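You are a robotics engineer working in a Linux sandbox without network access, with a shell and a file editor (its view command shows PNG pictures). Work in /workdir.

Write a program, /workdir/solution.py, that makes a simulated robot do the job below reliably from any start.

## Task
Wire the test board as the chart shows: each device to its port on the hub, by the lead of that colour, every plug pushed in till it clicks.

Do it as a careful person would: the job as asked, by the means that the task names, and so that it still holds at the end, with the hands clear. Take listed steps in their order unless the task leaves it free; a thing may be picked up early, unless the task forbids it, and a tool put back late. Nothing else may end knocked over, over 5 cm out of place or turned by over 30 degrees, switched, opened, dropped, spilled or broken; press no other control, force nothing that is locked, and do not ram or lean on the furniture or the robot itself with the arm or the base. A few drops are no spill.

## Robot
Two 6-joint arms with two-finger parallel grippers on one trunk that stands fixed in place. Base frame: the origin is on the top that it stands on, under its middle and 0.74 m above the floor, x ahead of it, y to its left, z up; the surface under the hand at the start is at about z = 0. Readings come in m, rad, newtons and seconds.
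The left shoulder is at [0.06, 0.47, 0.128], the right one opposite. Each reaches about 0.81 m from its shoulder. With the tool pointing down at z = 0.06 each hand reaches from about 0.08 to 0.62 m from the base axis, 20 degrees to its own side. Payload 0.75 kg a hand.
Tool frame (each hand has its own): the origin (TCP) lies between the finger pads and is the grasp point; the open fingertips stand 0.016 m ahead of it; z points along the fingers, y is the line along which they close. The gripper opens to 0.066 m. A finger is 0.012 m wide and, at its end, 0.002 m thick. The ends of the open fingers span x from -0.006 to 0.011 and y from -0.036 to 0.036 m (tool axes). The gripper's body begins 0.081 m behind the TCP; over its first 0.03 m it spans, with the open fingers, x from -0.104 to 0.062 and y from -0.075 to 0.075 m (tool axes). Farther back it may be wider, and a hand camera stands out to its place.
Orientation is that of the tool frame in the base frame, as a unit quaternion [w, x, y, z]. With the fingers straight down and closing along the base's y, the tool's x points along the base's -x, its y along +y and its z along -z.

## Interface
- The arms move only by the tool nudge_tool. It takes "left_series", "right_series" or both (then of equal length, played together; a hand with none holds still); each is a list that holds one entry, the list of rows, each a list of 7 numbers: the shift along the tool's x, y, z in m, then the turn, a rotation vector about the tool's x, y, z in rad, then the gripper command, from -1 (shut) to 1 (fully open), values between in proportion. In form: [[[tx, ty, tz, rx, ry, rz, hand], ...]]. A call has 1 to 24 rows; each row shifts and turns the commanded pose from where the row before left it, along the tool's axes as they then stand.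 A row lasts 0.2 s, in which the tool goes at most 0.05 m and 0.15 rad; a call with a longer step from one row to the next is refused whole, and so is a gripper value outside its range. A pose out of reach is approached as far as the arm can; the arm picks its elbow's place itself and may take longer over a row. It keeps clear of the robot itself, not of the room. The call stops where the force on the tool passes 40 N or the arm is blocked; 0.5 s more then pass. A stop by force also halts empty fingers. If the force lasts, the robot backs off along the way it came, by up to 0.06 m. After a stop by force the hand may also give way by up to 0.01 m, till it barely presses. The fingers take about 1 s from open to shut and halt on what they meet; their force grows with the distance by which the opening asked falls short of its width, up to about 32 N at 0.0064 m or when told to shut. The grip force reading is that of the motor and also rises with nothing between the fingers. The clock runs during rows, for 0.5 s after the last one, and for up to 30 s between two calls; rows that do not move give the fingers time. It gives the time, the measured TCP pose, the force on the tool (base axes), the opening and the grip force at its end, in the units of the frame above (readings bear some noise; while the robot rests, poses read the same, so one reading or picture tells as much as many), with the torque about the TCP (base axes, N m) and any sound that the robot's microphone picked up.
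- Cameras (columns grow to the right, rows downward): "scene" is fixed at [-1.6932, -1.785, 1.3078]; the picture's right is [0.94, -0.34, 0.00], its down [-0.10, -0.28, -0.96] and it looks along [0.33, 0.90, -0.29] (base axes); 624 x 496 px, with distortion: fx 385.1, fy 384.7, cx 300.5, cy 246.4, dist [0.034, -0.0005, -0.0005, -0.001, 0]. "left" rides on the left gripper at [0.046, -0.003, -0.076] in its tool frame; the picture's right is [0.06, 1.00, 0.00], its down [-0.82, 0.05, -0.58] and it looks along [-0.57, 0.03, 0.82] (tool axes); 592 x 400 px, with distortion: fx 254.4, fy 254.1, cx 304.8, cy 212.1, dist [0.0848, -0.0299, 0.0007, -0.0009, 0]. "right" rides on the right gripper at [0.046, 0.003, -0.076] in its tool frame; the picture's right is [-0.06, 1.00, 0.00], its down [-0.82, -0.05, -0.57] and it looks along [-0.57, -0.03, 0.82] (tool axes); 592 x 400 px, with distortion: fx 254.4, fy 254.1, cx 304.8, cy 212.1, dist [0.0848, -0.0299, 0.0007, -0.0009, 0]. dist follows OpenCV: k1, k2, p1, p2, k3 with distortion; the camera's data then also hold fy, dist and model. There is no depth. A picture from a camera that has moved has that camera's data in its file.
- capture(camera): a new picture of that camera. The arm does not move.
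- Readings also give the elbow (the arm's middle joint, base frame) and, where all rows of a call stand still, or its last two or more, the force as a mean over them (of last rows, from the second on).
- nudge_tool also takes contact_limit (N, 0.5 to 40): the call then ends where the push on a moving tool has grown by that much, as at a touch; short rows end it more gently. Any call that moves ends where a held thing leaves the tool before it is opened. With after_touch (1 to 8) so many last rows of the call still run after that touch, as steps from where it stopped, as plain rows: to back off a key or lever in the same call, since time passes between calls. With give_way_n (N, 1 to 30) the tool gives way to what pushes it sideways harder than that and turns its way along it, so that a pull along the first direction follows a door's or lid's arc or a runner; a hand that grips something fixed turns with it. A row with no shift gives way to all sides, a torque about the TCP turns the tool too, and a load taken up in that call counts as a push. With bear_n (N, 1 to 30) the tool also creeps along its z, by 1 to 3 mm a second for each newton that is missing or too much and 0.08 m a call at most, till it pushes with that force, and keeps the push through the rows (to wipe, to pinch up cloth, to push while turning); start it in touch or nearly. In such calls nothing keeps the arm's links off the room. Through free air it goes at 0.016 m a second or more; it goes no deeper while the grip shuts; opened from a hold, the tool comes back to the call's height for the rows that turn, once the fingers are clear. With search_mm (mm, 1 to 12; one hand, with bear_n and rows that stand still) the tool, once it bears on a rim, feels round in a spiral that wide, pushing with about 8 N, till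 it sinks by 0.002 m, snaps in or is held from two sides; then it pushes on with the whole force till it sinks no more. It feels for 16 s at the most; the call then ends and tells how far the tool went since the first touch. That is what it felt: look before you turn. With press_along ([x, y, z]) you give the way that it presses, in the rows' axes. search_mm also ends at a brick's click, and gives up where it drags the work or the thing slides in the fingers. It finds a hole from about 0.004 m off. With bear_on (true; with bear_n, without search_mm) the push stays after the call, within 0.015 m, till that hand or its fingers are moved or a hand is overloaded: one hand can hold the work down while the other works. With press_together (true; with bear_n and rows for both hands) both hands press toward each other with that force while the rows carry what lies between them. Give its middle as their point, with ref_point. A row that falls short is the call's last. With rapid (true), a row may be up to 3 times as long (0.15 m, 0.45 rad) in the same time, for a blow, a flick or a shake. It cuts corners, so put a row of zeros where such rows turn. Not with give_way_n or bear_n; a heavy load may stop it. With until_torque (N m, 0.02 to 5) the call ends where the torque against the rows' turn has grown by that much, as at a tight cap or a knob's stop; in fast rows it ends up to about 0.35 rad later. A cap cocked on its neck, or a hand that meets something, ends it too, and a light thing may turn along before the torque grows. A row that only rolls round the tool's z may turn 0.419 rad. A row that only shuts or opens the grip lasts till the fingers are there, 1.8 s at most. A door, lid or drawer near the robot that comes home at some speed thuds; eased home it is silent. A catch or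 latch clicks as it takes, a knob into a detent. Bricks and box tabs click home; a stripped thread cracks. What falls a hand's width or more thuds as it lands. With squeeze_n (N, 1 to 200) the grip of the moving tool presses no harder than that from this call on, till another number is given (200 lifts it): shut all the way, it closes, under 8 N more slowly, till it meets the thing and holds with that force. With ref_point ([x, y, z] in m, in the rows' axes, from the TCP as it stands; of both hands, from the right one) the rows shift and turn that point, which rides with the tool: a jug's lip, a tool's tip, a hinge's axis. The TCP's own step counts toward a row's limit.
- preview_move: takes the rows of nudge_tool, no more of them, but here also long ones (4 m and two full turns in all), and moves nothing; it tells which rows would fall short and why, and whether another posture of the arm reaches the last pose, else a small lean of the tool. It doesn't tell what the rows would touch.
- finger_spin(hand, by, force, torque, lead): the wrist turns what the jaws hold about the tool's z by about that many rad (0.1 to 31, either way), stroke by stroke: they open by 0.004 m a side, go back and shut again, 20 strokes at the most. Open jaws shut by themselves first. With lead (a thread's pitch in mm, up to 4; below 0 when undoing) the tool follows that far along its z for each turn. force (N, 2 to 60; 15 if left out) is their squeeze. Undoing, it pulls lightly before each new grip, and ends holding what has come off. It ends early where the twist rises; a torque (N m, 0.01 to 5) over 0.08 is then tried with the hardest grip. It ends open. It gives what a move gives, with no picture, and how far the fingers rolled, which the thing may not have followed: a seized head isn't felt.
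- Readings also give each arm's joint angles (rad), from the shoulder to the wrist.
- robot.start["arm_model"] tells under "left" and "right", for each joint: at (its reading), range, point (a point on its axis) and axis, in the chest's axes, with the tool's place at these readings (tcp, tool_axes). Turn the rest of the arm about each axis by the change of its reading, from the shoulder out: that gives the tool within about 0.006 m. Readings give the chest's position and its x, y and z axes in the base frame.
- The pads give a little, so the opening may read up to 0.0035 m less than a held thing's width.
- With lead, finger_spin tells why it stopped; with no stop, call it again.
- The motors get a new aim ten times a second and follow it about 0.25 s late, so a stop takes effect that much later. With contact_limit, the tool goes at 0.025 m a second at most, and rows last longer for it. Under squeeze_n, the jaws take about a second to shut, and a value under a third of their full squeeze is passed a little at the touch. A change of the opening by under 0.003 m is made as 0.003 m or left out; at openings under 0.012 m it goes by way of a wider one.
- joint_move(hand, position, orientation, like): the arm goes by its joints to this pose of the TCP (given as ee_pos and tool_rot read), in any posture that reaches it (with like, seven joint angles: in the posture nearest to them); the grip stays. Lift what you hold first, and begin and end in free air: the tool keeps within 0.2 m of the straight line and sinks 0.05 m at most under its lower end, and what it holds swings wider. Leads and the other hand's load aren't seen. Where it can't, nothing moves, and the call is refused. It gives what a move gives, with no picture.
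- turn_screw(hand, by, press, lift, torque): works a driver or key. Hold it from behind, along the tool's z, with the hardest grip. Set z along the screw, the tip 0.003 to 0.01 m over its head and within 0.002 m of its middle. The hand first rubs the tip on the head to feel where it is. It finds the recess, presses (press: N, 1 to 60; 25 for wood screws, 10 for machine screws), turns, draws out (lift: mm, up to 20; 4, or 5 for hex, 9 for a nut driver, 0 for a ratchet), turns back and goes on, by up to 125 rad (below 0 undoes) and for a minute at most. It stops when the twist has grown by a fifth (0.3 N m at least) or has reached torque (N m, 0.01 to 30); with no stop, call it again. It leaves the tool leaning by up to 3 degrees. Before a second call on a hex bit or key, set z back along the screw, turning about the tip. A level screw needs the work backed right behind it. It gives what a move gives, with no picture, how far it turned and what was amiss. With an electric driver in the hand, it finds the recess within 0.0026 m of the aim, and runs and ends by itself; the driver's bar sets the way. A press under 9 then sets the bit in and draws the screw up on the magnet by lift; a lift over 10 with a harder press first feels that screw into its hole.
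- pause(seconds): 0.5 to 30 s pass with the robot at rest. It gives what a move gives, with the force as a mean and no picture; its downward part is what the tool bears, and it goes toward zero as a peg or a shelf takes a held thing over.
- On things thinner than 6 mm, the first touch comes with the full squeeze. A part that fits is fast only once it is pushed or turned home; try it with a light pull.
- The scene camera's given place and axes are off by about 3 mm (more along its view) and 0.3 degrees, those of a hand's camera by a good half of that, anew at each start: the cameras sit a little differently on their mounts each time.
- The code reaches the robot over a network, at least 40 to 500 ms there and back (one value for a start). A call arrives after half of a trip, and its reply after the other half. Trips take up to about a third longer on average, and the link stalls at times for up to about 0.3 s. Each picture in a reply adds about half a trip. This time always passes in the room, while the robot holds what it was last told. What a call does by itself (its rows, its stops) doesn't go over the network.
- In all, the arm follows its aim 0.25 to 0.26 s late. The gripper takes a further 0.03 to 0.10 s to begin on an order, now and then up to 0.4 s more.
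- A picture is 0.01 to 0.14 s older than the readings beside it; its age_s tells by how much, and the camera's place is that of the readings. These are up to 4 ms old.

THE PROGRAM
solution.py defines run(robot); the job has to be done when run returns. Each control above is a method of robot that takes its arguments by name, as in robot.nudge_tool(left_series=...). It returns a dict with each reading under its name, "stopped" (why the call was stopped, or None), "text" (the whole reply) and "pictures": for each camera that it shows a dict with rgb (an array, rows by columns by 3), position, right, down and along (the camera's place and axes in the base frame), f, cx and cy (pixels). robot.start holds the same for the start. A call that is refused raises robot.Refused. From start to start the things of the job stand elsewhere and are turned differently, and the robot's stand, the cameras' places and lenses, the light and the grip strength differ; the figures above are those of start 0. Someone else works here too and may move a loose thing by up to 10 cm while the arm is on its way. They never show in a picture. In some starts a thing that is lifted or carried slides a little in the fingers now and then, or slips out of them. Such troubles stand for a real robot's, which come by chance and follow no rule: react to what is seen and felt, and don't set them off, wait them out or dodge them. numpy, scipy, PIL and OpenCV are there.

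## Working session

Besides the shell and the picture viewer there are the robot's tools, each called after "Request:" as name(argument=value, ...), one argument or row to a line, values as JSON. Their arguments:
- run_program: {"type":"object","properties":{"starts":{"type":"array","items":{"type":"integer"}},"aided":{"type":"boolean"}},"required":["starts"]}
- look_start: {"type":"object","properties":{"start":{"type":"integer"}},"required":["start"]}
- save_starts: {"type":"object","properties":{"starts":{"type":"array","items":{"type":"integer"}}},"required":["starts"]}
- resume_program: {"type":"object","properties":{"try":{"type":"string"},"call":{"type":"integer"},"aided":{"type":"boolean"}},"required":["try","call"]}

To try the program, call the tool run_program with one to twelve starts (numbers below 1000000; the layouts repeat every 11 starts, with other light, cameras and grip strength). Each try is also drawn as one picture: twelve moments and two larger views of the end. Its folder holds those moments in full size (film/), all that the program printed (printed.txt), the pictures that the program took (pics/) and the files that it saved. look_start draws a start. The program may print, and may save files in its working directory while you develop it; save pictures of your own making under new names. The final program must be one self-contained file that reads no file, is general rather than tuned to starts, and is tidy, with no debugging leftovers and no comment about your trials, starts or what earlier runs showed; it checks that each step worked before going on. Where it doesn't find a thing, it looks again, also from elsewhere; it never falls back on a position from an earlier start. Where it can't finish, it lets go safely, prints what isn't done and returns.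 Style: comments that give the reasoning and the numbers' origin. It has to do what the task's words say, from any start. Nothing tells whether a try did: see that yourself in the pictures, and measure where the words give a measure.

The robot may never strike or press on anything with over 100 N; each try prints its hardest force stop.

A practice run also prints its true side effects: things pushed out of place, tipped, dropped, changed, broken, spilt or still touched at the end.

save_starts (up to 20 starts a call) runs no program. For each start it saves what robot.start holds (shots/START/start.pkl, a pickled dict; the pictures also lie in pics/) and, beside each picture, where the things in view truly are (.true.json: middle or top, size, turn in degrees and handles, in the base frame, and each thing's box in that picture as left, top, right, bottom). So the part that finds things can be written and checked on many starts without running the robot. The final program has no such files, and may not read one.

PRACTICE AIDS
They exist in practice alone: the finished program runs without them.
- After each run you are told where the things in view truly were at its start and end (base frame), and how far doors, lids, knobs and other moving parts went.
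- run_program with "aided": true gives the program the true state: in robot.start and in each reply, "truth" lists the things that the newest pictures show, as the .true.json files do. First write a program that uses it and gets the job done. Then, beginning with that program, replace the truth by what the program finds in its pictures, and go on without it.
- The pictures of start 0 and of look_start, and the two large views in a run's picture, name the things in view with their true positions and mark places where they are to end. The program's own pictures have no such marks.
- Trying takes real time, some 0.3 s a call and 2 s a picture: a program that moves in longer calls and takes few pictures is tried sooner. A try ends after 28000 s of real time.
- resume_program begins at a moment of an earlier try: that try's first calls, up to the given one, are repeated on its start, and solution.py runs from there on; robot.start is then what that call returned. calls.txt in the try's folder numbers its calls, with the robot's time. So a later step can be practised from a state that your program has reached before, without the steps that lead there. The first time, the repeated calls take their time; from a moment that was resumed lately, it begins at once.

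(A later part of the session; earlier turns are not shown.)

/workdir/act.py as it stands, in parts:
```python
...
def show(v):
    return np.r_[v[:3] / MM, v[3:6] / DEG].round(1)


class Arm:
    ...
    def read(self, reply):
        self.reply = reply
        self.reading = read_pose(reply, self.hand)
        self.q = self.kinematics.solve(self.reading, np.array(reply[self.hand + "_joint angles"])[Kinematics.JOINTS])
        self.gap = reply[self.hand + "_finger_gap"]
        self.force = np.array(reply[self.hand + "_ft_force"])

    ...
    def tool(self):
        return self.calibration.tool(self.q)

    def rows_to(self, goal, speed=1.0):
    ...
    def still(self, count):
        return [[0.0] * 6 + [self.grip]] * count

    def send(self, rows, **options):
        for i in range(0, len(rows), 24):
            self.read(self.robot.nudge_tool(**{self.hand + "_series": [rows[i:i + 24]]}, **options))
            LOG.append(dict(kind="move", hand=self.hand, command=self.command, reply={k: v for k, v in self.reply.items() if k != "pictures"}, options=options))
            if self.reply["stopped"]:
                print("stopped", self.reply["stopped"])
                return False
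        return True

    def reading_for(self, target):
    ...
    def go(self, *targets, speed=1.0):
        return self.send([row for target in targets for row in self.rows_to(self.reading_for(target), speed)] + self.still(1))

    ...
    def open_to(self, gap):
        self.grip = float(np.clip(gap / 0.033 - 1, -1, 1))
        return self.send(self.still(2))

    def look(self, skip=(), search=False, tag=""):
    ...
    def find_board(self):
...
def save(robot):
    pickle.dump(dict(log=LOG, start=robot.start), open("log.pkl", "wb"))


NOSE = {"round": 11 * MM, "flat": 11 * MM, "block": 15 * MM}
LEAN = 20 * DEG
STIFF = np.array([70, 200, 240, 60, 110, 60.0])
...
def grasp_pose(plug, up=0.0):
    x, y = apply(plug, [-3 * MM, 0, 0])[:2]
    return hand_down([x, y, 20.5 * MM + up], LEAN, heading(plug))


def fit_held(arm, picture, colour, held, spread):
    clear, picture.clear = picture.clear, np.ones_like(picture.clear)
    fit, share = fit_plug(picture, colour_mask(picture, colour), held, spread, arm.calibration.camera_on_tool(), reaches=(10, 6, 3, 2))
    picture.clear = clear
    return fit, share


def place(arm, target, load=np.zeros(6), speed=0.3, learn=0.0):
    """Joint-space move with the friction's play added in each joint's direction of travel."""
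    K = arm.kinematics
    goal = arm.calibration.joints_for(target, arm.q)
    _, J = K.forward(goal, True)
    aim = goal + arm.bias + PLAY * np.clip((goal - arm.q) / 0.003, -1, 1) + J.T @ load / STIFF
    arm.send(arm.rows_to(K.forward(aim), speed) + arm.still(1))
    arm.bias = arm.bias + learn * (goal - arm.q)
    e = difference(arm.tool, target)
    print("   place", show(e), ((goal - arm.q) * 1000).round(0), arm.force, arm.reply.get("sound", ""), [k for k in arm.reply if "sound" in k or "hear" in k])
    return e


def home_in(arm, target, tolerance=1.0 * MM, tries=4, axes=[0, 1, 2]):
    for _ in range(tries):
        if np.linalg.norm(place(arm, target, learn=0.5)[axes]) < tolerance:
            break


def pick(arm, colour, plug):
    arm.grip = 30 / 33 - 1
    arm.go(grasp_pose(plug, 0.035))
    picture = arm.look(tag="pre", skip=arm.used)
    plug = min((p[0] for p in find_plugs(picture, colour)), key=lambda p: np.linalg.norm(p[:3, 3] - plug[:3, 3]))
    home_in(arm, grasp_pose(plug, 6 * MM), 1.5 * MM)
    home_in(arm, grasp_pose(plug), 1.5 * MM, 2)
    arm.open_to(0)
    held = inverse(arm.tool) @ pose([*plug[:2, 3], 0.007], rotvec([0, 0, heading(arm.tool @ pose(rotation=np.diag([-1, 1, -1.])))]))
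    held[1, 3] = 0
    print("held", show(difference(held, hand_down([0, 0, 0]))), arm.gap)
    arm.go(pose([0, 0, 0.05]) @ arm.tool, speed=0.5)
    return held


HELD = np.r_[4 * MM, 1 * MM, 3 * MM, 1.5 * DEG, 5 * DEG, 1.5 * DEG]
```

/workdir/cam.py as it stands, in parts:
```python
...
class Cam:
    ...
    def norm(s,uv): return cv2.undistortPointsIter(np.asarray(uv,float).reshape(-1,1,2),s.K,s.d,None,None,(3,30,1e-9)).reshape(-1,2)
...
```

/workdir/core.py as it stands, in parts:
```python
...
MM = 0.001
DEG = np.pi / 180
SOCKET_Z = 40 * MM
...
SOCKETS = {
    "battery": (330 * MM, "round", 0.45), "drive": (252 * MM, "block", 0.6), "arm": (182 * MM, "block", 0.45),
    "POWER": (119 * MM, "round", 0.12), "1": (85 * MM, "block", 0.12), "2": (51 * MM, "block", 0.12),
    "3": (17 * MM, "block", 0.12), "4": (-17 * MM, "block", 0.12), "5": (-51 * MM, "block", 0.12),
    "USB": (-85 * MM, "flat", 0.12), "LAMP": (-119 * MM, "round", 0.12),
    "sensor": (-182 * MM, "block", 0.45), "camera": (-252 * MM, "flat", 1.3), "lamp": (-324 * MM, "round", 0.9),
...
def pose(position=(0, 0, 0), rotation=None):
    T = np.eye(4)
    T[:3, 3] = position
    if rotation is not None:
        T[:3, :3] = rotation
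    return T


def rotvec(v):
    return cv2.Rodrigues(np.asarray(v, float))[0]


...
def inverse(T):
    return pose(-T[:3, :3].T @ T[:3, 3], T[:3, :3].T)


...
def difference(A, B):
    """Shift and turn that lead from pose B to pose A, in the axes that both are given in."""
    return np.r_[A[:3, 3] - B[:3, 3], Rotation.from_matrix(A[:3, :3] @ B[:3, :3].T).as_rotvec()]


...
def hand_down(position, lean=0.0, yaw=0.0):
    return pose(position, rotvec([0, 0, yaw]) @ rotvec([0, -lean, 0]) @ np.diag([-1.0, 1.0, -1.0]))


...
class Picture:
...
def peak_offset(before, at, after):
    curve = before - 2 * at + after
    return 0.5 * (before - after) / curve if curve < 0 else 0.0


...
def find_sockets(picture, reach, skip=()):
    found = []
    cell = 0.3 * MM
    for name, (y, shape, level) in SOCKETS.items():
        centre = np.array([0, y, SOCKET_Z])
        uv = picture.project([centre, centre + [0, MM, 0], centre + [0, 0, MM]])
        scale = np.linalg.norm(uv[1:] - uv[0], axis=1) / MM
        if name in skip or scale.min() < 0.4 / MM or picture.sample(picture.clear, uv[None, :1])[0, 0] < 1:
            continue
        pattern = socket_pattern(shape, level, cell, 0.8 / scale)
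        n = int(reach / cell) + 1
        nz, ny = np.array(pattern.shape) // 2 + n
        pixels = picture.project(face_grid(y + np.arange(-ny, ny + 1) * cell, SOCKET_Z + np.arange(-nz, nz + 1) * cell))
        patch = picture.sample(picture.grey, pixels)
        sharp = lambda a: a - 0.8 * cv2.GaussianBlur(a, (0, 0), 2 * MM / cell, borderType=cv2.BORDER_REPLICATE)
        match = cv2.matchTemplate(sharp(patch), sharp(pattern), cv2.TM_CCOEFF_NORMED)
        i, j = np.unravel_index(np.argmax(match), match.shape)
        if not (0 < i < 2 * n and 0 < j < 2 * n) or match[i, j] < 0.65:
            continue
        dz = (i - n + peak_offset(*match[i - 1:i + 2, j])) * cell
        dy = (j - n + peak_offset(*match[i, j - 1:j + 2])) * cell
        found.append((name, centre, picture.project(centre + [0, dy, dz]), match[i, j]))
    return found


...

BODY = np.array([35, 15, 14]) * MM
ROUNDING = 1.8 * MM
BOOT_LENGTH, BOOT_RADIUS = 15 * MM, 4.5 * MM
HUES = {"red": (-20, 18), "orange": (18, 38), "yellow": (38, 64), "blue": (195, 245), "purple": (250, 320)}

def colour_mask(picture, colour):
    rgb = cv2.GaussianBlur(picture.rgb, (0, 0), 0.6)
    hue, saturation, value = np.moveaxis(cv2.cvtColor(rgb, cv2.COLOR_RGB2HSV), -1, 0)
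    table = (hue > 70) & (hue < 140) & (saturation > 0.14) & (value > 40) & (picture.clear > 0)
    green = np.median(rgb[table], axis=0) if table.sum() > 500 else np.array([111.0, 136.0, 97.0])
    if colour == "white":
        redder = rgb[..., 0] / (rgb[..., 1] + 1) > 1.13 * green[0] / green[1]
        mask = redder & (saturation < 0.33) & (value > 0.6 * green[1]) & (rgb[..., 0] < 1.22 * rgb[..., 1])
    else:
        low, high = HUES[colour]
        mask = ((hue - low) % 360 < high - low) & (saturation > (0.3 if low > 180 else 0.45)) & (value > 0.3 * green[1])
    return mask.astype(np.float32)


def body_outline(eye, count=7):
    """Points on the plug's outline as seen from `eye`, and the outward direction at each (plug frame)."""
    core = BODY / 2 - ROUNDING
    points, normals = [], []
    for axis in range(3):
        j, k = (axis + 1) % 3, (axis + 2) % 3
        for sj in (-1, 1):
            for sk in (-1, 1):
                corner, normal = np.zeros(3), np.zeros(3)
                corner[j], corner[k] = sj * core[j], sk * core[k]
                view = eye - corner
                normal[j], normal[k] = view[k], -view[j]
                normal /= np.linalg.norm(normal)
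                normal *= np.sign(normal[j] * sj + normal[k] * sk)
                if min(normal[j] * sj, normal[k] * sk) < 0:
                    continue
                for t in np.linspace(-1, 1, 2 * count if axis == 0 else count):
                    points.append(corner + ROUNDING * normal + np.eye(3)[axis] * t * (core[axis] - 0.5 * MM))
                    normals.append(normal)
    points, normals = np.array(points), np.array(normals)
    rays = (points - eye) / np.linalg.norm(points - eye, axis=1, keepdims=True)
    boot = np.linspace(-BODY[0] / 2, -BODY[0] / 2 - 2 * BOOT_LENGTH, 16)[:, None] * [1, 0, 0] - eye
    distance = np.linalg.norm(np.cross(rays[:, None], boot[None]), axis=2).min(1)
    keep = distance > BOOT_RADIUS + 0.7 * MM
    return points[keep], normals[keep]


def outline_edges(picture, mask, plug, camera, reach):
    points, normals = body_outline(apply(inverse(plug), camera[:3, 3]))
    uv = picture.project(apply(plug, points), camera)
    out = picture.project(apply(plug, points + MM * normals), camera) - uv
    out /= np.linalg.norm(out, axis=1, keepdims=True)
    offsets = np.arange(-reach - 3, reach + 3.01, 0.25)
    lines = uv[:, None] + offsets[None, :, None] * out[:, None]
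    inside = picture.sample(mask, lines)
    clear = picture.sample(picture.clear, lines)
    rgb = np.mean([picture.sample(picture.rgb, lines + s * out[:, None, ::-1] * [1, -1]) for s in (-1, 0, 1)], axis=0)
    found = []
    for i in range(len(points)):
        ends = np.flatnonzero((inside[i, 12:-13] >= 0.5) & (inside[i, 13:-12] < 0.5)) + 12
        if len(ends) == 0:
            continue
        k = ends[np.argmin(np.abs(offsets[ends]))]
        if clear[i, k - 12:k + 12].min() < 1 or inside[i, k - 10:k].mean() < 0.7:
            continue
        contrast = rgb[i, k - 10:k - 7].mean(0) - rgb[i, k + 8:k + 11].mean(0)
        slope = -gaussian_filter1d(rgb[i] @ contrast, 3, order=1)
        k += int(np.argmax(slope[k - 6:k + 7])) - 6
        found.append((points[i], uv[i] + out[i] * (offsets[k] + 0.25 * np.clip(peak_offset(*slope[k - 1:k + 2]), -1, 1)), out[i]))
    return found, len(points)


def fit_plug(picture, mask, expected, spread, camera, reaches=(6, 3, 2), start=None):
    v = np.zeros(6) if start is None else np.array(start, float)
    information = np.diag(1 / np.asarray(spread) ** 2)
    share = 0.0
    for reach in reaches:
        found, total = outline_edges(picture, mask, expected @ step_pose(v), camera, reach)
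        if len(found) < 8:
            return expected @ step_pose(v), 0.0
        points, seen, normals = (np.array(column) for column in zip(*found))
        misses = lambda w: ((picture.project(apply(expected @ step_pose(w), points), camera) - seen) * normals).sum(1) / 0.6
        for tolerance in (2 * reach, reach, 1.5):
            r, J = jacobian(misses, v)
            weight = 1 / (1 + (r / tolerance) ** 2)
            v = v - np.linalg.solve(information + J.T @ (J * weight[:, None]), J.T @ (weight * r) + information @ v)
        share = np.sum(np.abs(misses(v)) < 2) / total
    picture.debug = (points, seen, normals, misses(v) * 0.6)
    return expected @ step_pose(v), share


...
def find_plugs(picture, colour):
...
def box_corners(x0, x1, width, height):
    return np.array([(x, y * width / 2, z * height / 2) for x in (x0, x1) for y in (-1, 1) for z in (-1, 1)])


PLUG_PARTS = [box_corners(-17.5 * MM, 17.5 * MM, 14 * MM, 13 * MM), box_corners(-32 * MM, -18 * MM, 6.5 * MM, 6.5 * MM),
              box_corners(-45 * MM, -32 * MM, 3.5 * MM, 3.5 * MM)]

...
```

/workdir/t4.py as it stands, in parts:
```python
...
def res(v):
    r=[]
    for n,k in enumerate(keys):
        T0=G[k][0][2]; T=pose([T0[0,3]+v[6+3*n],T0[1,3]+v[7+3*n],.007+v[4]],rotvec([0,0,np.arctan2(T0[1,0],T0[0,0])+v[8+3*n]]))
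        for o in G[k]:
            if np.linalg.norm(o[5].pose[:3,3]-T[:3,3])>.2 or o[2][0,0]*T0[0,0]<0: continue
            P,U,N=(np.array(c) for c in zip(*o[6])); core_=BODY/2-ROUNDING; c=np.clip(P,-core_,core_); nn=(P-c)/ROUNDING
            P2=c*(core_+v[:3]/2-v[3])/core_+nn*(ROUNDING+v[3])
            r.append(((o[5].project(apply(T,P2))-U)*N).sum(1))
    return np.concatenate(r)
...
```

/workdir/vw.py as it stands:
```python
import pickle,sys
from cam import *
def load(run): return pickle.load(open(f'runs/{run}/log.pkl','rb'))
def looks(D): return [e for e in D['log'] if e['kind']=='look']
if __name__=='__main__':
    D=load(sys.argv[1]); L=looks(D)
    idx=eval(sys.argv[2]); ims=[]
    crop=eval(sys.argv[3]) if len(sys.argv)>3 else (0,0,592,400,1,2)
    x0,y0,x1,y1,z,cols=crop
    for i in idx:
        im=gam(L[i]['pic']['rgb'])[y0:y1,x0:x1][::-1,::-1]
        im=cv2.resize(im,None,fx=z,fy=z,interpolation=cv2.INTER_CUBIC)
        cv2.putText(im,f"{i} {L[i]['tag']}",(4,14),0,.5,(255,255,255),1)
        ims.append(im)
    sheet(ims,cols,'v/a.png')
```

View /workdir/v/a.png

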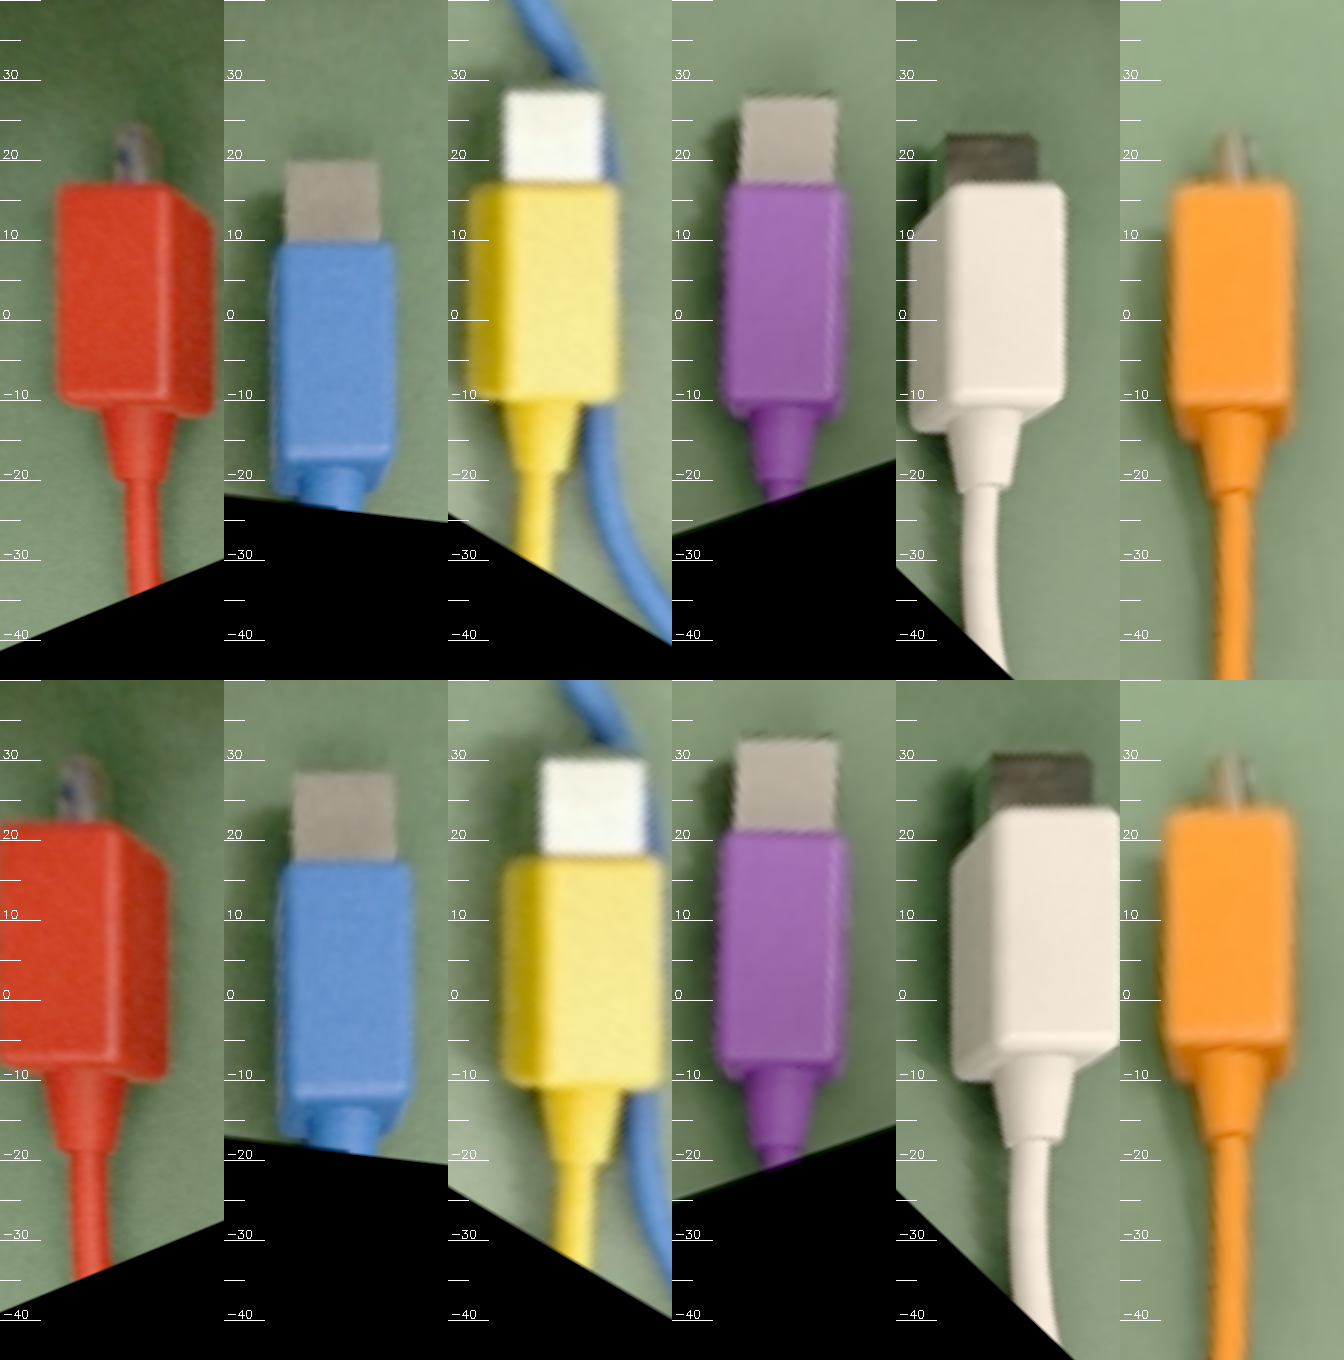

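```bash
cd /workdir && python - <<'E'
s=open('core.py').read()
s=s.replace("BODY = np.array([35, 15, 14])","BODY = np.array([28, 15, 14])").replace("BOOT_LENGTH, BOOT_RADIUS = 15 * MM, 4.5 * MM","BOOT_LENGTH, BOOT_RADIUS = 10 * MM, 4.5 * MM")
a=s.index("def body_outline"); b=s.index("def outline_edges")
s=s[:a]+'''def body_outline(eye):
    """Points on the plug's outline as seen from `eye`, and the outward direction at each (plug frame)."""
    core = BODY / 2 - ROUNDING
    points, normals = [], []
    for axis in range(3):
        j, k = (axis + 1) % 3, (axis + 2) % 3
        for sj in (-1, 1):
            for sk in (-1, 1):
                corner, normal = np.zeros(3), np.zeros(3)
                corner[j], corner[k] = sj * core[j], sk * core[k]
                view = eye - corner
                normal[j], normal[k] = view[k], -view[j]
                normal /= np.linalg.norm(normal)
                normal *= np.sign(normal[j] * sj + normal[k] * sk)
                if min(normal[j] * sj, normal[k] * sk) < 0:
                    continue
                for t in np.linspace(-1, 1, (14, 12, 7)[axis]):
                    points.append(corner + ROUNDING * normal + np.eye(3)[axis] * t * core[axis])
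                    normals.append(normal)
    points, normals = np.array(points), np.array(normals)
    rays = (points - eye) / np.linalg.norm(points - eye, axis=1, keepdims=True)
    keep = np.ones(len(points), bool)
    for back in np.linspace(2 * MM, 2 * BOOT_LENGTH, 12):
        radius = np.interp(back, [0, BOOT_LENGTH], [BOOT_RADIUS, 3 * MM]) + 0.6 * MM
        keep &= np.linalg.norm(np.cross(rays, [-BODY[0] / 2 - back, 0, 0] - eye), axis=1) > radius
    return points[keep], normals[keep]


'''+s[b:]
s=s.replace('''PLUG_PARTS = [box_corners(-17.5 * MM, 17.5 * MM, 14 * MM, 13 * MM), box_corners(-32 * MM, -18 * MM, 6.5 * MM, 6.5 * MM),
              box_corners(-45 * MM, -32 * MM, 3.5 * MM, 3.5 * MM)]''','''PLUG_PARTS = [box_corners(-14 * MM, 14 * MM, 14 * MM, 13 * MM), box_corners(-24 * MM, -14 * MM, 6.5 * MM, 6.5 * MM),
              box_corners(-36 * MM, -24 * MM, 3.5 * MM, 3.5 * MM)]''')
open('core.py','w').write(s)
s=open('t4.py').read()
s=s.replace("if np.linalg.norm(o[5].pose[:3,3]-T[:3,3])>.2","if np.linalg.norm(o[5].pose[:3,3]-T0[:3,3])>.2")
open('t4.py','w').write(s)
E
python t4.py
cat > s3.py <<'E'
from vw import *
from act import *
D=load('009_start0'); L=looks(D); st=D['start']; h='left'
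def fit(e,H,cam,spread):
    p=Picture(e['pic']); T,sh=fit_plug(p,colour_mask(p,'red'),H,spread,cam,reaches=(10,6,3,2)); print(show(difference(T,H)),round(sh,2),np.std(p.debug[3]).round(2)); return T
for i,hg in ((6,(1.6,13,20.3)),(7,(1.6,13,20.3)),(8,(1.6,13,20.3)),(12,(2.3,13.4,20.2)),(13,(2.3,13.4,20.2)),(14,(2.3,13.4,20.2))):
    e=L[i]; H=pose([hg[0]*MM,0,hg[1]*MM],rotvec([0,hg[2]*DEG,0])@np.diag([-1,1,-1.]))@pose([.0035,0,0])
    fit(e,e['tool']@H,e['pose'],HELD)
fit(L[9],pose([-.014,.33,.04]),L[9]['pose'],HELD)
fit(L[10],pose([-.014,.33,.04]),L[10]['pose'],HELD)
E
python s3.py
```

```text
0.21775317192077637
('blue', 3) 9 [-54.25 108.14   6.69  -6.71   0.98   0.83] [0.11 0.1  0.09 0.69 0.11 0.04]
('blue', 4) 5 [-54.04 108.7    6.37  -7.15   1.     0.8 ] [0.13 0.21 0.07 0.78 0.   0.02]
('blue', 5) 10 [-46.87 169.77   6.59  -7.34   0.97   0.79] [0.12 0.35 0.17 1.17 0.09 0.03]
('orange', -13) 1 [-105.57 -387.63    6.75  -22.04    0.98    0.83] [0. 0. 0. 0. 0. 0.]
('orange', -12) 1 [-105.23 -387.46    6.66  -21.68    1.      0.84] [0. 0. 0. 0. 0. 0.]
('orange', -11) 4 [ -83.31 -329.52    6.77  -21.91    0.98    0.78] [0.15 0.14 0.04 0.65 0.02 0.05]
('purple', -3) 1 [-154.77  -97.3     6.56  -27.38    0.98    0.75] [0. 0. 0. 0. 0. 0.]
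('purple', -1) 8 [-127.13  -41.34    6.58  -26.32    0.96    0.77] [0.18 0.36 0.18 1.04 0.07 0.06]
('red', 10) 13 [-44.59 297.2    6.68  -1.2    1.     0.82] [ 0.13  0.32  0.16 64.9   0.12  0.05]
('red', 12) 10 [-43.02 359.27   6.53  -1.51   1.     0.82] [ 0.14  0.27  0.23 54.04  0.12  0.06]
('white', -4) 13 [ -46.82 -132.3     6.8    12.29    1.      0.8 ] [ 0.14  0.34  0.13 83.06  0.15  0.05]
('white', -2) 7 [-60.57 -71.68   6.85  12.31   0.96   0.76] [0.06 0.12 0.07 0.61 0.07 0.02]
('yellow', 4) 4 [-152.33  135.81    6.71   10.58    0.91    0.8 ] [ 0.06  0.65  0.23 77.41  0.12  0.03]
[-0.13 -0.02 -0.26  0.06 -0.04] 0.12092774081453983
[ 0.6  0.2 -0.   0.4 -0.8  0.3] 0.81 0.22
[ 0.3  0.2  0.3 -0.2 -0.2  0.1] 0.56 0.21
[-0.4  0.2  0.7 -0.3  1.5 -0.4] 0.6 0.15
[ 1.1 -0.   0.2  0.3 -0.9 -0.2] 0.72 0.2
[ 1.4 -0.1  0.  -0.3 -1.3 -0.5] 0.54 0.21
[ 0.6 -0.   0.7 -0.2  0.4  0.1] 0.49 0.12
[-1.   0.1  0.2 -0.6 -2.1 -0.7] 1.0 0.22
[ 0.1 -0.1 -0.4  0.1  0.5 -0.2] 0.98 0.22
```

```bash
cd /workdir && python - <<'E'
s=open('core.py').read()
a=s.index("def colour_mask"); b=s.index("def body_outline")
s=s[:a]+'''def colour_mask(picture, colour):
    rgb = cv2.GaussianBlur(picture.rgb, (0, 0), 0.6)
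    hue, saturation, value = np.moveaxis(cv2.cvtColor(rgb, cv2.COLOR_RGB2HSV), -1, 0)
    table = (hue > 70) & (hue < 140) & (saturation > 0.14) & (value > 40) & (picture.clear > 0)
    green = np.median(rgb[table], axis=0) if table.sum() > 500 else np.array([111.0, 136.0, 97.0])
    if colour == "white":
        redder = rgb[..., 0] / (rgb[..., 1] + 1) > 1.13 * green[0] / green[1]
        mask = redder & (saturation < 0.33) & (value > 0.6 * green[1]) & (rgb[..., 0] < 1.22 * rgb[..., 1])
    else:
        low, high = HUES[colour]
        mask = ((hue - low) % 360 < high - low) & (saturation > (0.3 if low > 180 else 0.45)) & (value > 0.3 * green[1])
    return mask.astype(np.float32)


'''+s[b:]
a=s.index("    found = []\n    for i in range(len(points)):"); b=s.index("def fit_plug")
s=s[:a]+'''    inner = np.lib.stride_tricks.sliding_window_view(inside, 6, axis=1).mean(-1)[:, 1:-18]
    seen = np.lib.stride_tricks.sliding_window_view(clear, 25, axis=1).min(-1) > 0.99
    smooth = gaussian_filter1d(rgb, 2.5, axis=1)
    slope = gaussian_filter1d(rgb, 3, axis=1, order=1)
    own = rgb[inside > 0.9]
    if len(own) == 0:
        return [], len(points)
    own = np.median(own, axis=0)
    distance = np.linalg.norm(smooth - own, axis=2)
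    leaves = distance[:, 20:-4] > distance[:, 4:-20]
    strength = np.linalg.norm(slope, axis=2)
    peak = (strength[:, 12:-12] >= strength[:, 11:-13]) & (strength[:, 12:-12] > strength[:, 13:-11])
    worth = strength[:, 12:-12] * (peak & seen & leaves & (inner > 0.7)) / (1 + (offsets[12:-12] / reach) ** 2)
    found = []
    for i, k in enumerate(np.argmax(worth, axis=1)):
        if worth[i, k] > 0.006 * np.linalg.norm(own):
            offset = offsets[k + 12] + 0.25 * peak_offset(*strength[i, k + 11:k + 14])
            found.append((points[i], uv[i] + out[i] * offset, out[i]))
    return found, len(points)


'''+s[b:]
open('core.py','w').write(s)
E
python t4.py; python s3.py
```

```text
0.27523374557495117
('blue', 3) 9 [-54.28 108.18   6.71  -6.71   0.96   0.83] [0.12 0.1  0.1  0.84 0.11 0.04]
('blue', 4) 4 [-54.2  108.58   6.45  -6.7    0.99   0.81] [0.12 0.14 0.06 0.29 0.01 0.02]
('blue', 5) 10 [-46.92 169.76   6.62  -7.4    0.95   0.79] [0.13 0.34 0.15 1.46 0.1  0.03]
('orange', -13) 1 [-105.59 -387.58    6.75  -21.89    0.91    0.83] [0. 0. 0. 0. 0. 0.]
('orange', -12) 1 [-105.24 -387.45    6.66  -21.69    1.      0.84] [0. 0. 0. 0. 0. 0.]
('orange', -11) 4 [ -83.32 -329.51    6.77  -22.      0.95    0.78] [0.15 0.13 0.03 0.74 0.1  0.05]
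('purple', -3) 1 [-154.75  -96.99    6.73  -28.1     0.64    0.75] [0. 0. 0. 0. 0. 0.]
('purple', -1) 7 [-127.08  -41.38    6.65  -26.12    0.95    0.78] [0.19 0.23 0.12 0.72 0.08 0.04]
('red', 10) 13 [-44.6  297.2    6.69  -1.16   1.     0.82] [ 0.14  0.3   0.17 64.89  0.12  0.05]
('red', 12) 10 [-43.03 359.26   6.52  -1.55   1.     0.82] [ 0.15  0.3   0.25 54.05  0.12  0.06]
('white', -4) 10 [ -46.83 -132.32    6.82   12.42    1.      0.81] [ 0.1   0.26  0.08 72.05  0.13  0.03]
('white', -2) 7 [-60.59 -71.67   6.85  12.29   1.     0.76] [ 0.06  0.11  0.04 63.11  0.13  0.05]
('yellow', 4) 4 [-152.33  135.82    6.81   10.94    0.69    0.8 ] [ 0.07  0.74  0.23 77.42  0.14  0.03]
[-0.08 -0.01 -0.19  0.1  -0.08] 0.12463926823803752
[ 0.5  0.2  0.   0.3 -0.9  0.2] 1.0 0.28
[ 0.5  0.2  0.1  0.1 -0.8  0.1] 1.0 0.25
[ 0.3  0.2  0.1 -0.4  0.1 -0.3] 1.0 0.22
[ 1.1 -0.   0.1  0.3 -1.1 -0.3] 1.0 0.24
[ 1.4 -0.1  0.1  0.1 -1.3 -0.3] 0.89 0.24
[ 1.   0.   0.3 -0.6 -0.6 -0.1] 1.0 0.19
[-1.2  0.1  0.4 -0.8 -2.2 -0.7] 1.0 0.26
[ 0.1 -0.1 -0.3  0.1  0.6 -0.1] 1.0 0.23
```

```bash
cd /workdir && python - <<'E'
s=open('core.py').read()
a=s.index("    inner = np.lib.stride"); b=s.index("def fit_plug")
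s=s[:a]+'''    window = np.lib.stride_tricks.sliding_window_view
    own, light = window(inside, 6, axis=1).mean(-1), window(rgb.max(-1), 6, axis=1).mean(-1)
    leaves = (own[:, 1:-18] > 0.7) & ((own[:, 18:-1] < 0.5) | (light[:, 18:-1] < 0.6 * light[:, 1:-18]))
    seen = window(clear, 25, axis=1).min(-1) > 0.99
    strength = np.linalg.norm(gaussian_filter1d(rgb, 3, axis=1, order=1), axis=2)
    peak = (strength[:, 12:-12] >= strength[:, 11:-13]) & (strength[:, 12:-12] > strength[:, 13:-11])
    worth = strength[:, 12:-12] * (peak & seen & leaves) / (1 + (offsets[12:-12] / reach) ** 2)
    found = []
    for i, k in enumerate(np.argmax(worth, axis=1)):
        if worth[i, k] > 0:
            offset = offsets[k + 12] + 0.25 * peak_offset(*strength[i, k + 11:k + 14])
            found.append((points[i], uv[i] + out[i] * offset, out[i]))
    return found, len(points)


'''+s[b:]
open('core.py','w').write(s)
s=open('act.py').read()
s=s.replace('''                print("stopped", self.reply["stopped"])
''','''                print("stopped", self.reply["stopped"])
                if "commanded pose is now the measured one" in self.reply["text"]:
                    self.command = self.reading
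''')
s=s.replace('"round": 11 * MM, "flat": 11 * MM, "block": 15 * MM','"round": 8 * MM, "flat": 8 * MM, "block": 12 * MM').replace("LEAN = 20","LEAN = 12").replace("[-3 * MM, 0, 0])[:2]","[-4 * MM, 0, 0])[:2]").replace("20.5 * MM + up","20 * MM + up")
s=s.replace('''arm.reply.get("sound", ""), [k for k in arm.reply if "sound" in k or "hear" in k])''','''arm.reply.get("heard", ""))''')
s=s.replace("arm.go(grasp_pose(plug, 0.035))","arm.go(pose([-.012, 0, 0]) @ grasp_pose(plug, 0.03))")
open('act.py','w').write(s)
E
python t4.py; python s3.py
cat > solution.py <<'E'
import sys; sys.path.insert(0,'/workdir')
from act import *
def run(robot):
    try: main(robot)
    finally: save(robot)
def insert(a,colour,name,held,mode,off=(0,0)):
    y,shape,_=SOCKETS[name]; nose=NOSE[shape]
    at=lambda d: pose([-.014-d,y,SOCKET_Z])
    O=pose([0,off[0]*MM,off[1]*MM])
    a.go(pose([0,0,.02])@at(nose+.025)@inverse(held),at(nose+.02)@inverse(held),speed=.6)
    p=a.look(tag='front',skip=a.used)
    h1,sh=fit_held(a,p,colour,held,HELD); print('held',show(difference(a.tool@h1,a.tool@held)),sh)
    home_in(a,O@at(nose+.003)@inverse(held),.8*MM,3,[1,2])
    a.used.append(name)
    if mode=='own':
        for d,f in ((nose-.003,0),(0,0),(0,6),(0,12),(0,18),(0,24)):
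            place(a,O@at(d)@inverse(held),load=np.r_[f,0,0,np.cross(a.tool[:3,:3]@held[:3,3],[f,0,0])],speed=.1)
            print(f,show(difference(a.tool@held,at(0))))
            if 'heard' in a.reply: break
    else:
        t=a.reply['time']
        a.send(a.still(3),bear_n=20,search_mm=4,press_along=held[:3,0].tolist())
        print(a.reply['time']-t,[l for l in a.reply['text'].split('\n') if not l.startswith(('left_','right','chest','time'))],a.force,show(difference(a.tool@held,at(0))),show(difference(a.command,a.reading)))
    p=a.look(tag='pushed',skip=a.used)
    h2,sh=fit_held(a,p,colour,held,HELD); print('held',show(difference(a.tool@h2,a.tool@held)),sh,show(difference(a.tool@h2,at(0))))
    if mode=='own': place(a,a.tool)
    a.open_to(.024); print('open',show(difference(a.tool@held,at(0))),show(difference(a.command,a.reading)))
    if mode!='own': a.command=a.reading; a.bias*=0
    a.go(pose([-.015,0,.04])@a.tool,speed=.5); p=a.look(tag='away',skip=a.used)
    T,sh=fit_plug(p,colour_mask(p,colour),at(0),np.r_[5*MM,1*MM,1*MM,2*DEG,2*DEG,2*DEG],p.pose); print('SEAT',name,show(difference(T,at(0))),sh)
def main(robot):
    A=Arm(robot,'left'); B=Arm(robot,'right'); A.used=B.used=[]
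    B.send(B.rows_to(hand_down([.2,-.3,.25])))
    for a,jobs in ((A,(('blue',-.08,.14,('arm','1'),(('own',(0,0)),('search',(2,0)))),('red',-.08,.3,('battery','POWER'),(('own',(0,0)),('search',(0,2)))))),
                   (B,(('white',-.08,-.1,('camera','USB'),(('own',(0,0)),('search',(0,-2)))),('orange',-.12,-.35,('lamp','LAMP'),(('own',(1,0)),('search',(2,2))))))):
      a.bias=np.zeros(6)
      a.find_board()
      for colour,x,y,names,modes in jobs:
       for name,mode in zip(names,modes):
        a.grip=1
        a.go(hand_down([x,y,.13],5*DEG))
        p=a.look(skip=a.used)
        P=sorted([t for t in find_plugs(p,colour) if t[0][0,3]<-.035],key=lambda t:-abs(t[0][1,3])); print('=====',name,mode,[(show(difference(t[0],np.eye(4))),t[1]) for t in P])
        held=pick(a,colour,P[0][0])
        insert(a,colour,name,held,*mode)
      a.send(a.rows_to(hand_down([.2,.35*a.side,.25])))
E
```

```text
0.22297310829162598
('blue', 3) 9 [-54.25 108.14   6.71  -6.7    1.     0.83] [0.13 0.1  0.1  0.83 0.11 0.04]
('blue', 4) 5 [-54.13 108.58   6.44  -6.78   1.     0.8 ] [0.11 0.2  0.05 0.76 0.01 0.02]
('blue', 5) 10 [-46.92 169.76   6.62  -7.4    0.96   0.79] [0.13 0.34 0.15 1.45 0.1  0.03]
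('orange', -13) 1 [-105.59 -387.58    6.75  -21.89    0.91    0.83] [0. 0. 0. 0. 0. 0.]
('orange', -12) 1 [-105.24 -387.45    6.66  -21.69    1.      0.84] [0. 0. 0. 0. 0. 0.]
('orange', -11) 4 [ -83.32 -329.51    6.77  -22.01    0.96    0.78] [0.15 0.13 0.04 0.73 0.1  0.05]
('purple', -3) 1 [-154.76  -97.16    6.61  -27.29    0.96    0.75] [0. 0. 0. 0. 0. 0.]
('purple', -1) 8 [-127.12  -41.39    6.67  -26.21    0.96    0.77] [0.16 0.23 0.15 0.69 0.09 0.06]
('red', 10) 13 [-44.6  297.2    6.69  -1.16   1.     0.82] [ 0.14  0.3   0.17 64.89  0.12  0.05]
('red', 12) 10 [-43.03 359.26   6.52  -1.55   1.     0.82] [ 0.15  0.3   0.25 54.05  0.12  0.06]
('white', -4) 13 [ -46.82 -132.35    6.78   12.35    1.      0.8 ] [ 0.14  0.34  0.13 83.08  0.14  0.05]
('white', -2) 8 [-60.58 -71.68   6.85  12.31   1.     0.76] [ 0.06  0.12  0.08 59.63  0.12  0.05]
('yellow', 4) 4 [-152.37  135.85    6.64   10.93    0.96    0.8 ] [ 0.07  0.66  0.28 77.4   0.13  0.03]
[-0.1  -0.   -0.25  0.09 -0.03] 0.12665162740036512
[ 0.5  0.2  0.   0.3 -0.9  0.2] 1.0 0.28
[ 0.5  0.2  0.1  0.1 -0.8  0.1] 1.0 0.25
[ 0.3  0.2  0.1 -0.4  0.1 -0.3] 1.0 0.22
[ 1.1 -0.   0.1  0.3 -1.1 -0.3] 1.0 0.24
[ 1.3 -0.1  0.1  0.1 -1.2 -0.4] 1.0 0.24
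[ 1.   0.   0.3 -0.6 -0.6 -0.1] 1.0 0.19
[-1.2  0.1  0.4 -0.8 -2.2 -0.7] 1.0 0.26
[ 0.1 -0.1 -0.3  0.1  0.6 -0.1] 1.0 0.23
```

Request:
run_program(
  starts=[0],
  aided=true,
)

```text
start 0: the program ran to its end; ended at 367 s after 204 calls; force stops 0; side effects: none; picture: runs/010_start0/film.png
truly, at the start (base frame, m): red lead middle [0.204, 0.331, 0.003]; red plug middle [0.302, 0.359, 0.007], turned -91.0 degrees; red plug middle [0.3, 0.297, 0.007], turned -91.0 degrees; yellow plug middle [0.194, 0.136, 0.007], turned -77.0 degrees; blue lead middle [0.206, 0.113, 0.003]; blue plug middle [0.299, 0.17, 0.007], turned -97.0 degrees; blue plug middle [0.292, 0.108, 0.007], turned -97.0 degrees; purple lead middle [0.117, -0.026, 0.003]; purple plug middle [0.219, -0.042, 0.007], turned -116.0 degrees; white lead middle [0.205, -0.144, 0.003]; white plug middle [0.284, -0.072, 0.007], turned -77.0 degrees; white plug middle [0.298, -0.132, 0.007], turned -77.0 degrees; orange plug middle [0.262, -0.329, 0.007], turned -111.0 degrees; orange plug middle [0.24, -0.387, 0.007], turned -111.0 degrees; wiring chart middle [0.577, -0.059, 0.133], turned -88.0 degrees
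truly, at the end (base frame, m): red lead middle [0.248, 0.228, 0.026]; red plug middle [0.327, 0.121, 0.04], turned -94.0 degrees; blue lead middle [0.236, 0.119, 0.024]; blue plug middle [0.328, 0.183, 0.039], turned -92.0 degrees; blue plug middle [0.328, 0.086, 0.04], turned -93.0 degrees; purple lead middle [0.117, -0.026, 0.003]; purple plug middle [0.219, -0.042, 0.007], turned -116.0 degrees; purple plug middle [0.192, -0.098, 0.007], turned -116.0 degrees; white lead middle [0.237, -0.152, 0.013]; white plug middle [0.331, -0.085, 0.04], turned -89.0 degrees; white plug middle [0.317, -0.234, 0.007], turned -134.0 degrees; orange lead middle [0.283, -0.16, 0.035]; orange plug middle [0.329, -0.271, 0.009], turned 33.0 degrees; orange plug middle [0.367, -0.097, 0.076], turned 155.0 degrees
-17. -19.   8.] [-16.2  -4.7   7.4] 
0 [-6.8  1.1 -0.7 -0.1  1.2  0.1]
   place [-4.   0.  -0.1  0.   0.8  0. ] [ -3.   5.  -3. -13. -12.   7.] [-13.9  -2.6   1.7] 
6 [-4.2  1.  -0.1  0.   0.8  0. ]
   place [-0.9  0.1 -0.3  0.2  0.6 -0.2] [  3.  -2.   3. -12.  -7.   8.] [-15.6  -1.7  -3.5] 
12 [-1.   1.1 -0.3  0.2  0.6 -0.2]
   place [ 1.  -0.2 -0.2  0.3  0.2 -0.3] [  7.  -3.   3. -10.  -0.   8.] [-9.6  4.1 -4.5] snap
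18 [ 1.   0.8 -0.2  0.3  0.2 -0.3]
   look pushed 0 [-0.1 -0.  -0.  -0.   0.   0. ]
held [-0.  -0.8 -0.1  0.4 -0.9  0. ] 0.39285714285714285 [ 0.6 -0.  -0.2  0.5 -0.7 -0.2]
   place [ 0.2  0.  -0.2  0.2  0.1  0.2] [ 4. -1.  1. -8.  1. 12.] [ 4.3  2.5 -4.4] 
open [ 0.1  0.4 -0.3  0.3  0.5 -0.2] [ 1.8 -0.9  1.6 -0.6 -0.3 -0.2]
   look away 0 [-0.1 -0.  -0.  -0.   0.   0. ]
SEAT lamp [ 1.7  0.2  1.8  0.1 -0.7 -0.7] 0.8571428571428571
   look  0 [ 0.1  0.   0.   0.  -0.  -0. ]
===== LAMP ('search', (2, 2)) [(array([ -38.3, -330.3,    6.6,    0.6,    0.4,  -38. ]), np.float64(0.8909090909090909))]
   look pre 0 [ 0.2  0.   0.1  0.   0.  -0. ]
   place [-9.   3.2 -2.1 -0.1  1.6  0.4] [-18.  -2.  -4. -28. -16.  12.] [-12.9   0.6  -0.4] pop
   place [-8.9  3.5 -2.1  0.   1.6  0.1] [-18.  -2.  -4. -29. -15.   7.] [-13.3   2.8  -5.9] 
   place [-7.8  5.  -1.9 -0.1  1.   0.5] [-25.  -3.  -3. -17. -10.  -3.] [-15.7   4.7  -5.9] 
   place [-7.1  6.1 -1.7  0.3  0.7  0.9] [-26.  -0.  -5. -16.  -1.   1.] [-18.4   6.8  -7.1] 
   place [-4.6  4.9 -1.8 -0.1  0.2  1.4] [-23.  -3.  -5.  -1.   4.   2.] [-18.3   7.9   0.3] 
   place [-4.6  4.5 -1.9 -0.   0.3  1.3] [-21.  -3.  -5.  -4.   4.   4.] [-21.7  10.1 -10.2] 
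held [19.3  0.  14.8  1.3 13.4  0.1] 0.0027
   look front 2 [-0.  -0.1 -0.   0.  -0.   0. ]
held [-3.4  1.9 -2.6 -0.3  1.9  1.3] 0.0
   place [ 0.1  3.4  9.3  0.7 -0.9  0.3] [-7. 15.  9.  7. -7. -4.] [-22.5  -5.5   6.4] 
   place [ 0.2  3.7  9.1  0.9 -0.8  0.1] [-6. 15.  7.  5. -2. -7.] [-16.6   2.   10.7] 
   place [ 0.7  4.4  8.7  1.2 -1.1  0.1] [-6. 15.  5.  8.  5. -9.] [-16.5   2.4  14.7] 
16.80000000000001 ['the right tool went since the first touch: [0.0025, -0.0048, 0.0106]'] [-13.3  -2.   -4.1] [-7.7  1.9 21.3  0.   0.7 -1.5] [ 30.5 -23.6 -23.5  -1.4  -2.7  -2.1]
   look pushed 3 [-0.3  0.1 -0.  -0.1  0.  -0. ]
held [-6.3  2.2  0.8 -0.2 -0.4  4.6] 0.125 [-14.5   4.   22.2  -0.4   0.4   3.2]
open [-8.1 -2.3 21.4 -1.   1.  -1.6] [ 30.5 -19.7 -23.5  -0.5  -3.   -2. ]
   look away 3 [-0.1  0.2 -0.1  0.  -0.1  0. ]
SEAT LAMP [0. 0. 0. 0. 0. 0.] 0.0
```

```bash
cd /workdir && grep -v "place\|look" runs/010_start0/printed.txt | cut -c1-230 | head -75
```

```text
===== arm ('own', (0, 0)) [(array([-46.9, 169.7,   6.5,   1.4,   0.3,  -6.2]), np.float64(1.0)), (array([-54.2, 108.1,   6.6,  -1. ,   0.2,  -7.6]), np.float64(0.9824561403508771))]
held [-2.3  0.  12.6  0.6 11.7  0.1] 0.014
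held [ 0.4 -0.4 -0.8 -0.   0.  -0. ] 0.9649122807017544
0 [-10.1   0.1  -0.7   0.1   0.   -0.2]
0 [-9.7  0.5 -0.7  0.4  0.8 -0.3]
6 [-9.2  0.7 -1.7  0.6  1.1 -0.5]
12 [-5.1  1.5 -2.1  0.6  0.8  0.1]
18 [-3.9  1.9 -2.   0.5  0.9 -0.4]
24 [-3.1  2.2 -1.7  0.3  0.7  0. ]
held [-0.2 -0.2 -0.   0.9 -5.4 -0.2] 1.0 [-3.5  1.6 -1.9  1.3 -4.5 -0.2]
open [-3.5  1.  -2.1  0.3  0.9  0.1] [-0.1  0.1 -0.6 -0.1  0.1 -0.3]
SEAT arm [-4.   0.3 -0.5  0.5  1.1 -0.9] 0.75
===== 1 ('search', (2, 0)) [(array([-49.4, 110. ,   6.4,   0.3,   0. , -21.3]), np.float64(1.0))]
held [-0.2  0.  14.6  0.2 12.1  0. ] 0.0137
held [ 0.9 -0.1 -1.3  0.3 -0.9 -0.8] 0.9821428571428571
stopped stopped in row 3 (left hand): it sank and bears again, or is held from two sides; the commanded pose is now the measured one
6.799999999999997 ["left joints allow a turn about the tool's z of: [4.014, -1.92]", 'the left tool went since the first touch: [0.0061, 0.0003, 0.0]', 'stopped in row 3 (left hand): it sank and bears again, or is held from two si
held [ 0.7  0.  -0.6  0.1 -5.8  0.3] 0.9642857142857143 [-4.2  0.8 -1.5  1.8 -2.4 -1.9]
open [-4.8  0.7 -0.9  1.5  3.4 -2.3] [0.2 0.  0.  0.  0.  0. ]
SEAT 1 [-4.8  1.2 -0.2  0.1  1.5 -3.1] 0.7321428571428571
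===== battery ('own', (0, 0)) [(array([-42.9, 359.2,   6.8,   0.5,   0.4,  -1.4]), np.float64(1.0)), (array([-44.4, 297. ,   6.8,   0.5,   0.1,  -1.7]), np.float64(1.0))]
held [-0.7  0.  13.4 -0.3 12.  -0. ] 0.0137
held [ 0.5 -0.3 -0.3  0.  -1.2 -0.1] 0.9821428571428571
0 [-8.2  0.6 -0.7  0.3  0.4  0.1]
0 [-7.2  0.7 -2.2  0.5  1.  -0.2]
6 [-4.2  1.  -2.3  0.5  1.  -0.1]
12 [-3.3  0.9 -2.1  0.3  0.9  0.1]
18 [-3.1  1.2 -1.8  0.4  0.9 -0.1]
24 [ 1.2  1.5 -0.3  0.1  0.   0.1]
held [-0.3 -0.3  0.  -0.5 -1.8 -0.4] 1.0 [ 0.4  0.7 -0.3 -0.4 -1.7 -0.3]
open [ 0.7  0.5 -0.3  0.2  0.1 -0.2] [2.6 0.3 0.2 0.6 0.  0. ]
SEAT battery [-0.  -0.   0.4 -0.3  1.  -0.2] 1.0
===== POWER ('search', (0, 2)) [(array([-44.4, 295.8,   6.8,   0.2,   0.1,   5.4]), np.float64(1.0))]
held [ 0.1  0.  13.8  0.1 12.1  0. ] 0.014
held [ 0.9 -0.3  0.  -0.6 -0.6  0.4] 0.9642857142857143
stopped stopped in row 3 (left hand): it sank and bears again, or is held from two sides; the commanded pose is now the measured one
10.299999999999983 ["left joints allow a turn about the tool's z of: [4.014, -1.92]", 'the left tool went since the first touch: [0.0062, 0.004, -0.0018]', 'stopped in row 3 (left hand): it sank and bears again, or is held from tw
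held [ 0.4 -0.4  0.1 -0.5 -1.  -0.4] 0.9821428571428571 [-3.8  1.3  1.1  0.1  2.1 -3.8]
open [-4.5  2.5  1.1  0.8  3.2 -3.4] [ 0.1 -0.5  0.  -0.2  0.  -0. ]
SEAT POWER [-4.   1.2  0.2  0.4  0.5 -3.2] 0.8035714285714286
===== camera ('own', (0, 0)) [(array([ -46.9, -132.2,    6.7,    0.1,    0.1,   12.2]), np.float64(1.0)), (array([-60.6, -71.7,   6.8,  -0. ,   0.1,  12.8]), np.float64(1.0))]
held [-1.6  0.  13.7  0.  11.9  0. ] 0.0137
held [ 0.9 -1.2 -1.   0.2 -0.9 -0.2] 0.6607142857142857
0 [-8.6 -1.2 -1.4 -0.1  0.5 -0.1]
0 [-8.7  0.1 -3.8 -0.3  1.1  0.3]
6 [-8.7  0.4 -4.  -0.3  1.6  0.2]
12 [-8.6  0.5 -3.8 -0.3  1.6  0.1]
18 [-8.6  0.5 -3.7 -0.3  1.6  0.1]
24 [-8.3  0.5 -3.5 -0.3  1.6  0.1]
held [ 0.4 -1.2 -1.1  0.5  0.6  0.1] 1.0 [-8.1 -0.9 -3.9  0.2  2.1  0.3]
open [-8.4  0.6 -2.9 -0.3  1.7 -0. ] [ 2.2 -1.1 -0.2 -0.1 -0.2  0. ]
SEAT camera [0. 0. 0. 0. 0. 0.] 0.0
===== USB ('search', (0, -2)) [(array([-60.2, -79.9,   6.8,  -0. ,   0. ,  37.4]), np.float64(1.0))]
held [-1.5  0.  13.9  0.1 12.   0. ] 0.0137
held [ 1.4 -0.9 -0.6  0.5 -0.7  0.3] 1.0
stopped stopped in row 3 (right hand): it sank and bears again, or is held from two sides; the commanded pose is now the measured one
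11.700000000000045 ['the right tool went since the first touch: [0.0081, -0.0006, 0.0006]', 'heard: snap', 'stopped in row 3 (right hand): it sank and bears again, or is held from two sides; the commanded pose is now the measured 
held [ 1.  -0.9 -0.8  0.7 -2.2 -0.3] 1.0 [ 0.8 -0.6 -0.2 -0.7  1.   1.9]
open [ 0.8  0.7  0.5 -1.3  3.1  2.2] [-0.4  0.   0.   0.   0.1 -0.1]
SEAT USB [ 0.2 -0.4  0.2 -0.5  1.1  1.4] 1.0
===== lamp ('own', (1, 0)) [(array([-105.3, -387.5,    6.6,   -0.7,    0.3,  -22. ]), np.float64(1.0)), (array([ -83.3, -329.3,    6.7,    0.8,   -0.1,  -20.2]), np.float64(1.0))]
held [-1.8  0.  13.3  0.  11.8  0. ] 0.014
held [ 0.2 -0.8 -0.5  0.8  1.8  0. ] 0.7543859649122807
0 [-8.2  0.9  0.2  0.   0.7  0.1]
0 [-6.8  1.1 -0.7 -0.1  1.2  0.1]
6 [-4.2  1.  -0.1  0.   0.8  0. ]
12 [-1.   1.1 -0.3  0.2  0.6 -0.2]
18 [ 1.   0.8 -0.2  0.3  0.2 -0.3]
held [-0.  -0.8 -0.1  0.4 -0.9  0. ] 0.39285714285714285 [ 0.6 -0.  -0.2  0.5 -0.7 -0.2]
open [ 0.1  0.4 -0.3  0.3  0.5 -0.2] [ 1.8 -0.9  1.6 -0.6 -0.3 -0.2]
SEAT lamp [ 1.7  0.2  1.8  0.1 -0.7 -0.7] 0.8571428571428571
===== LAMP ('search', (2, 2)) [(array([ -38.3, -330.3,    6.6,    0.6,    0.4,  -38. ]), np.float64(0.8909090909090909))]
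held [19.3  0.  14.8  1.3 13.4  0.1] 0.0027
held [-3.4  1.9 -2.6 -0.3  1.9  1.3] 0.0
16.80000000000001 ['the right tool went since the first touch: [0.0025, -0.0048, 0.0106]'] [-13.3  -2.   -4.1] [-7.7  1.9 21.3  0.   0.7 -1.5] [ 30.5 -23.6 -23.5  -1.4  -2.7  -2.1]
```

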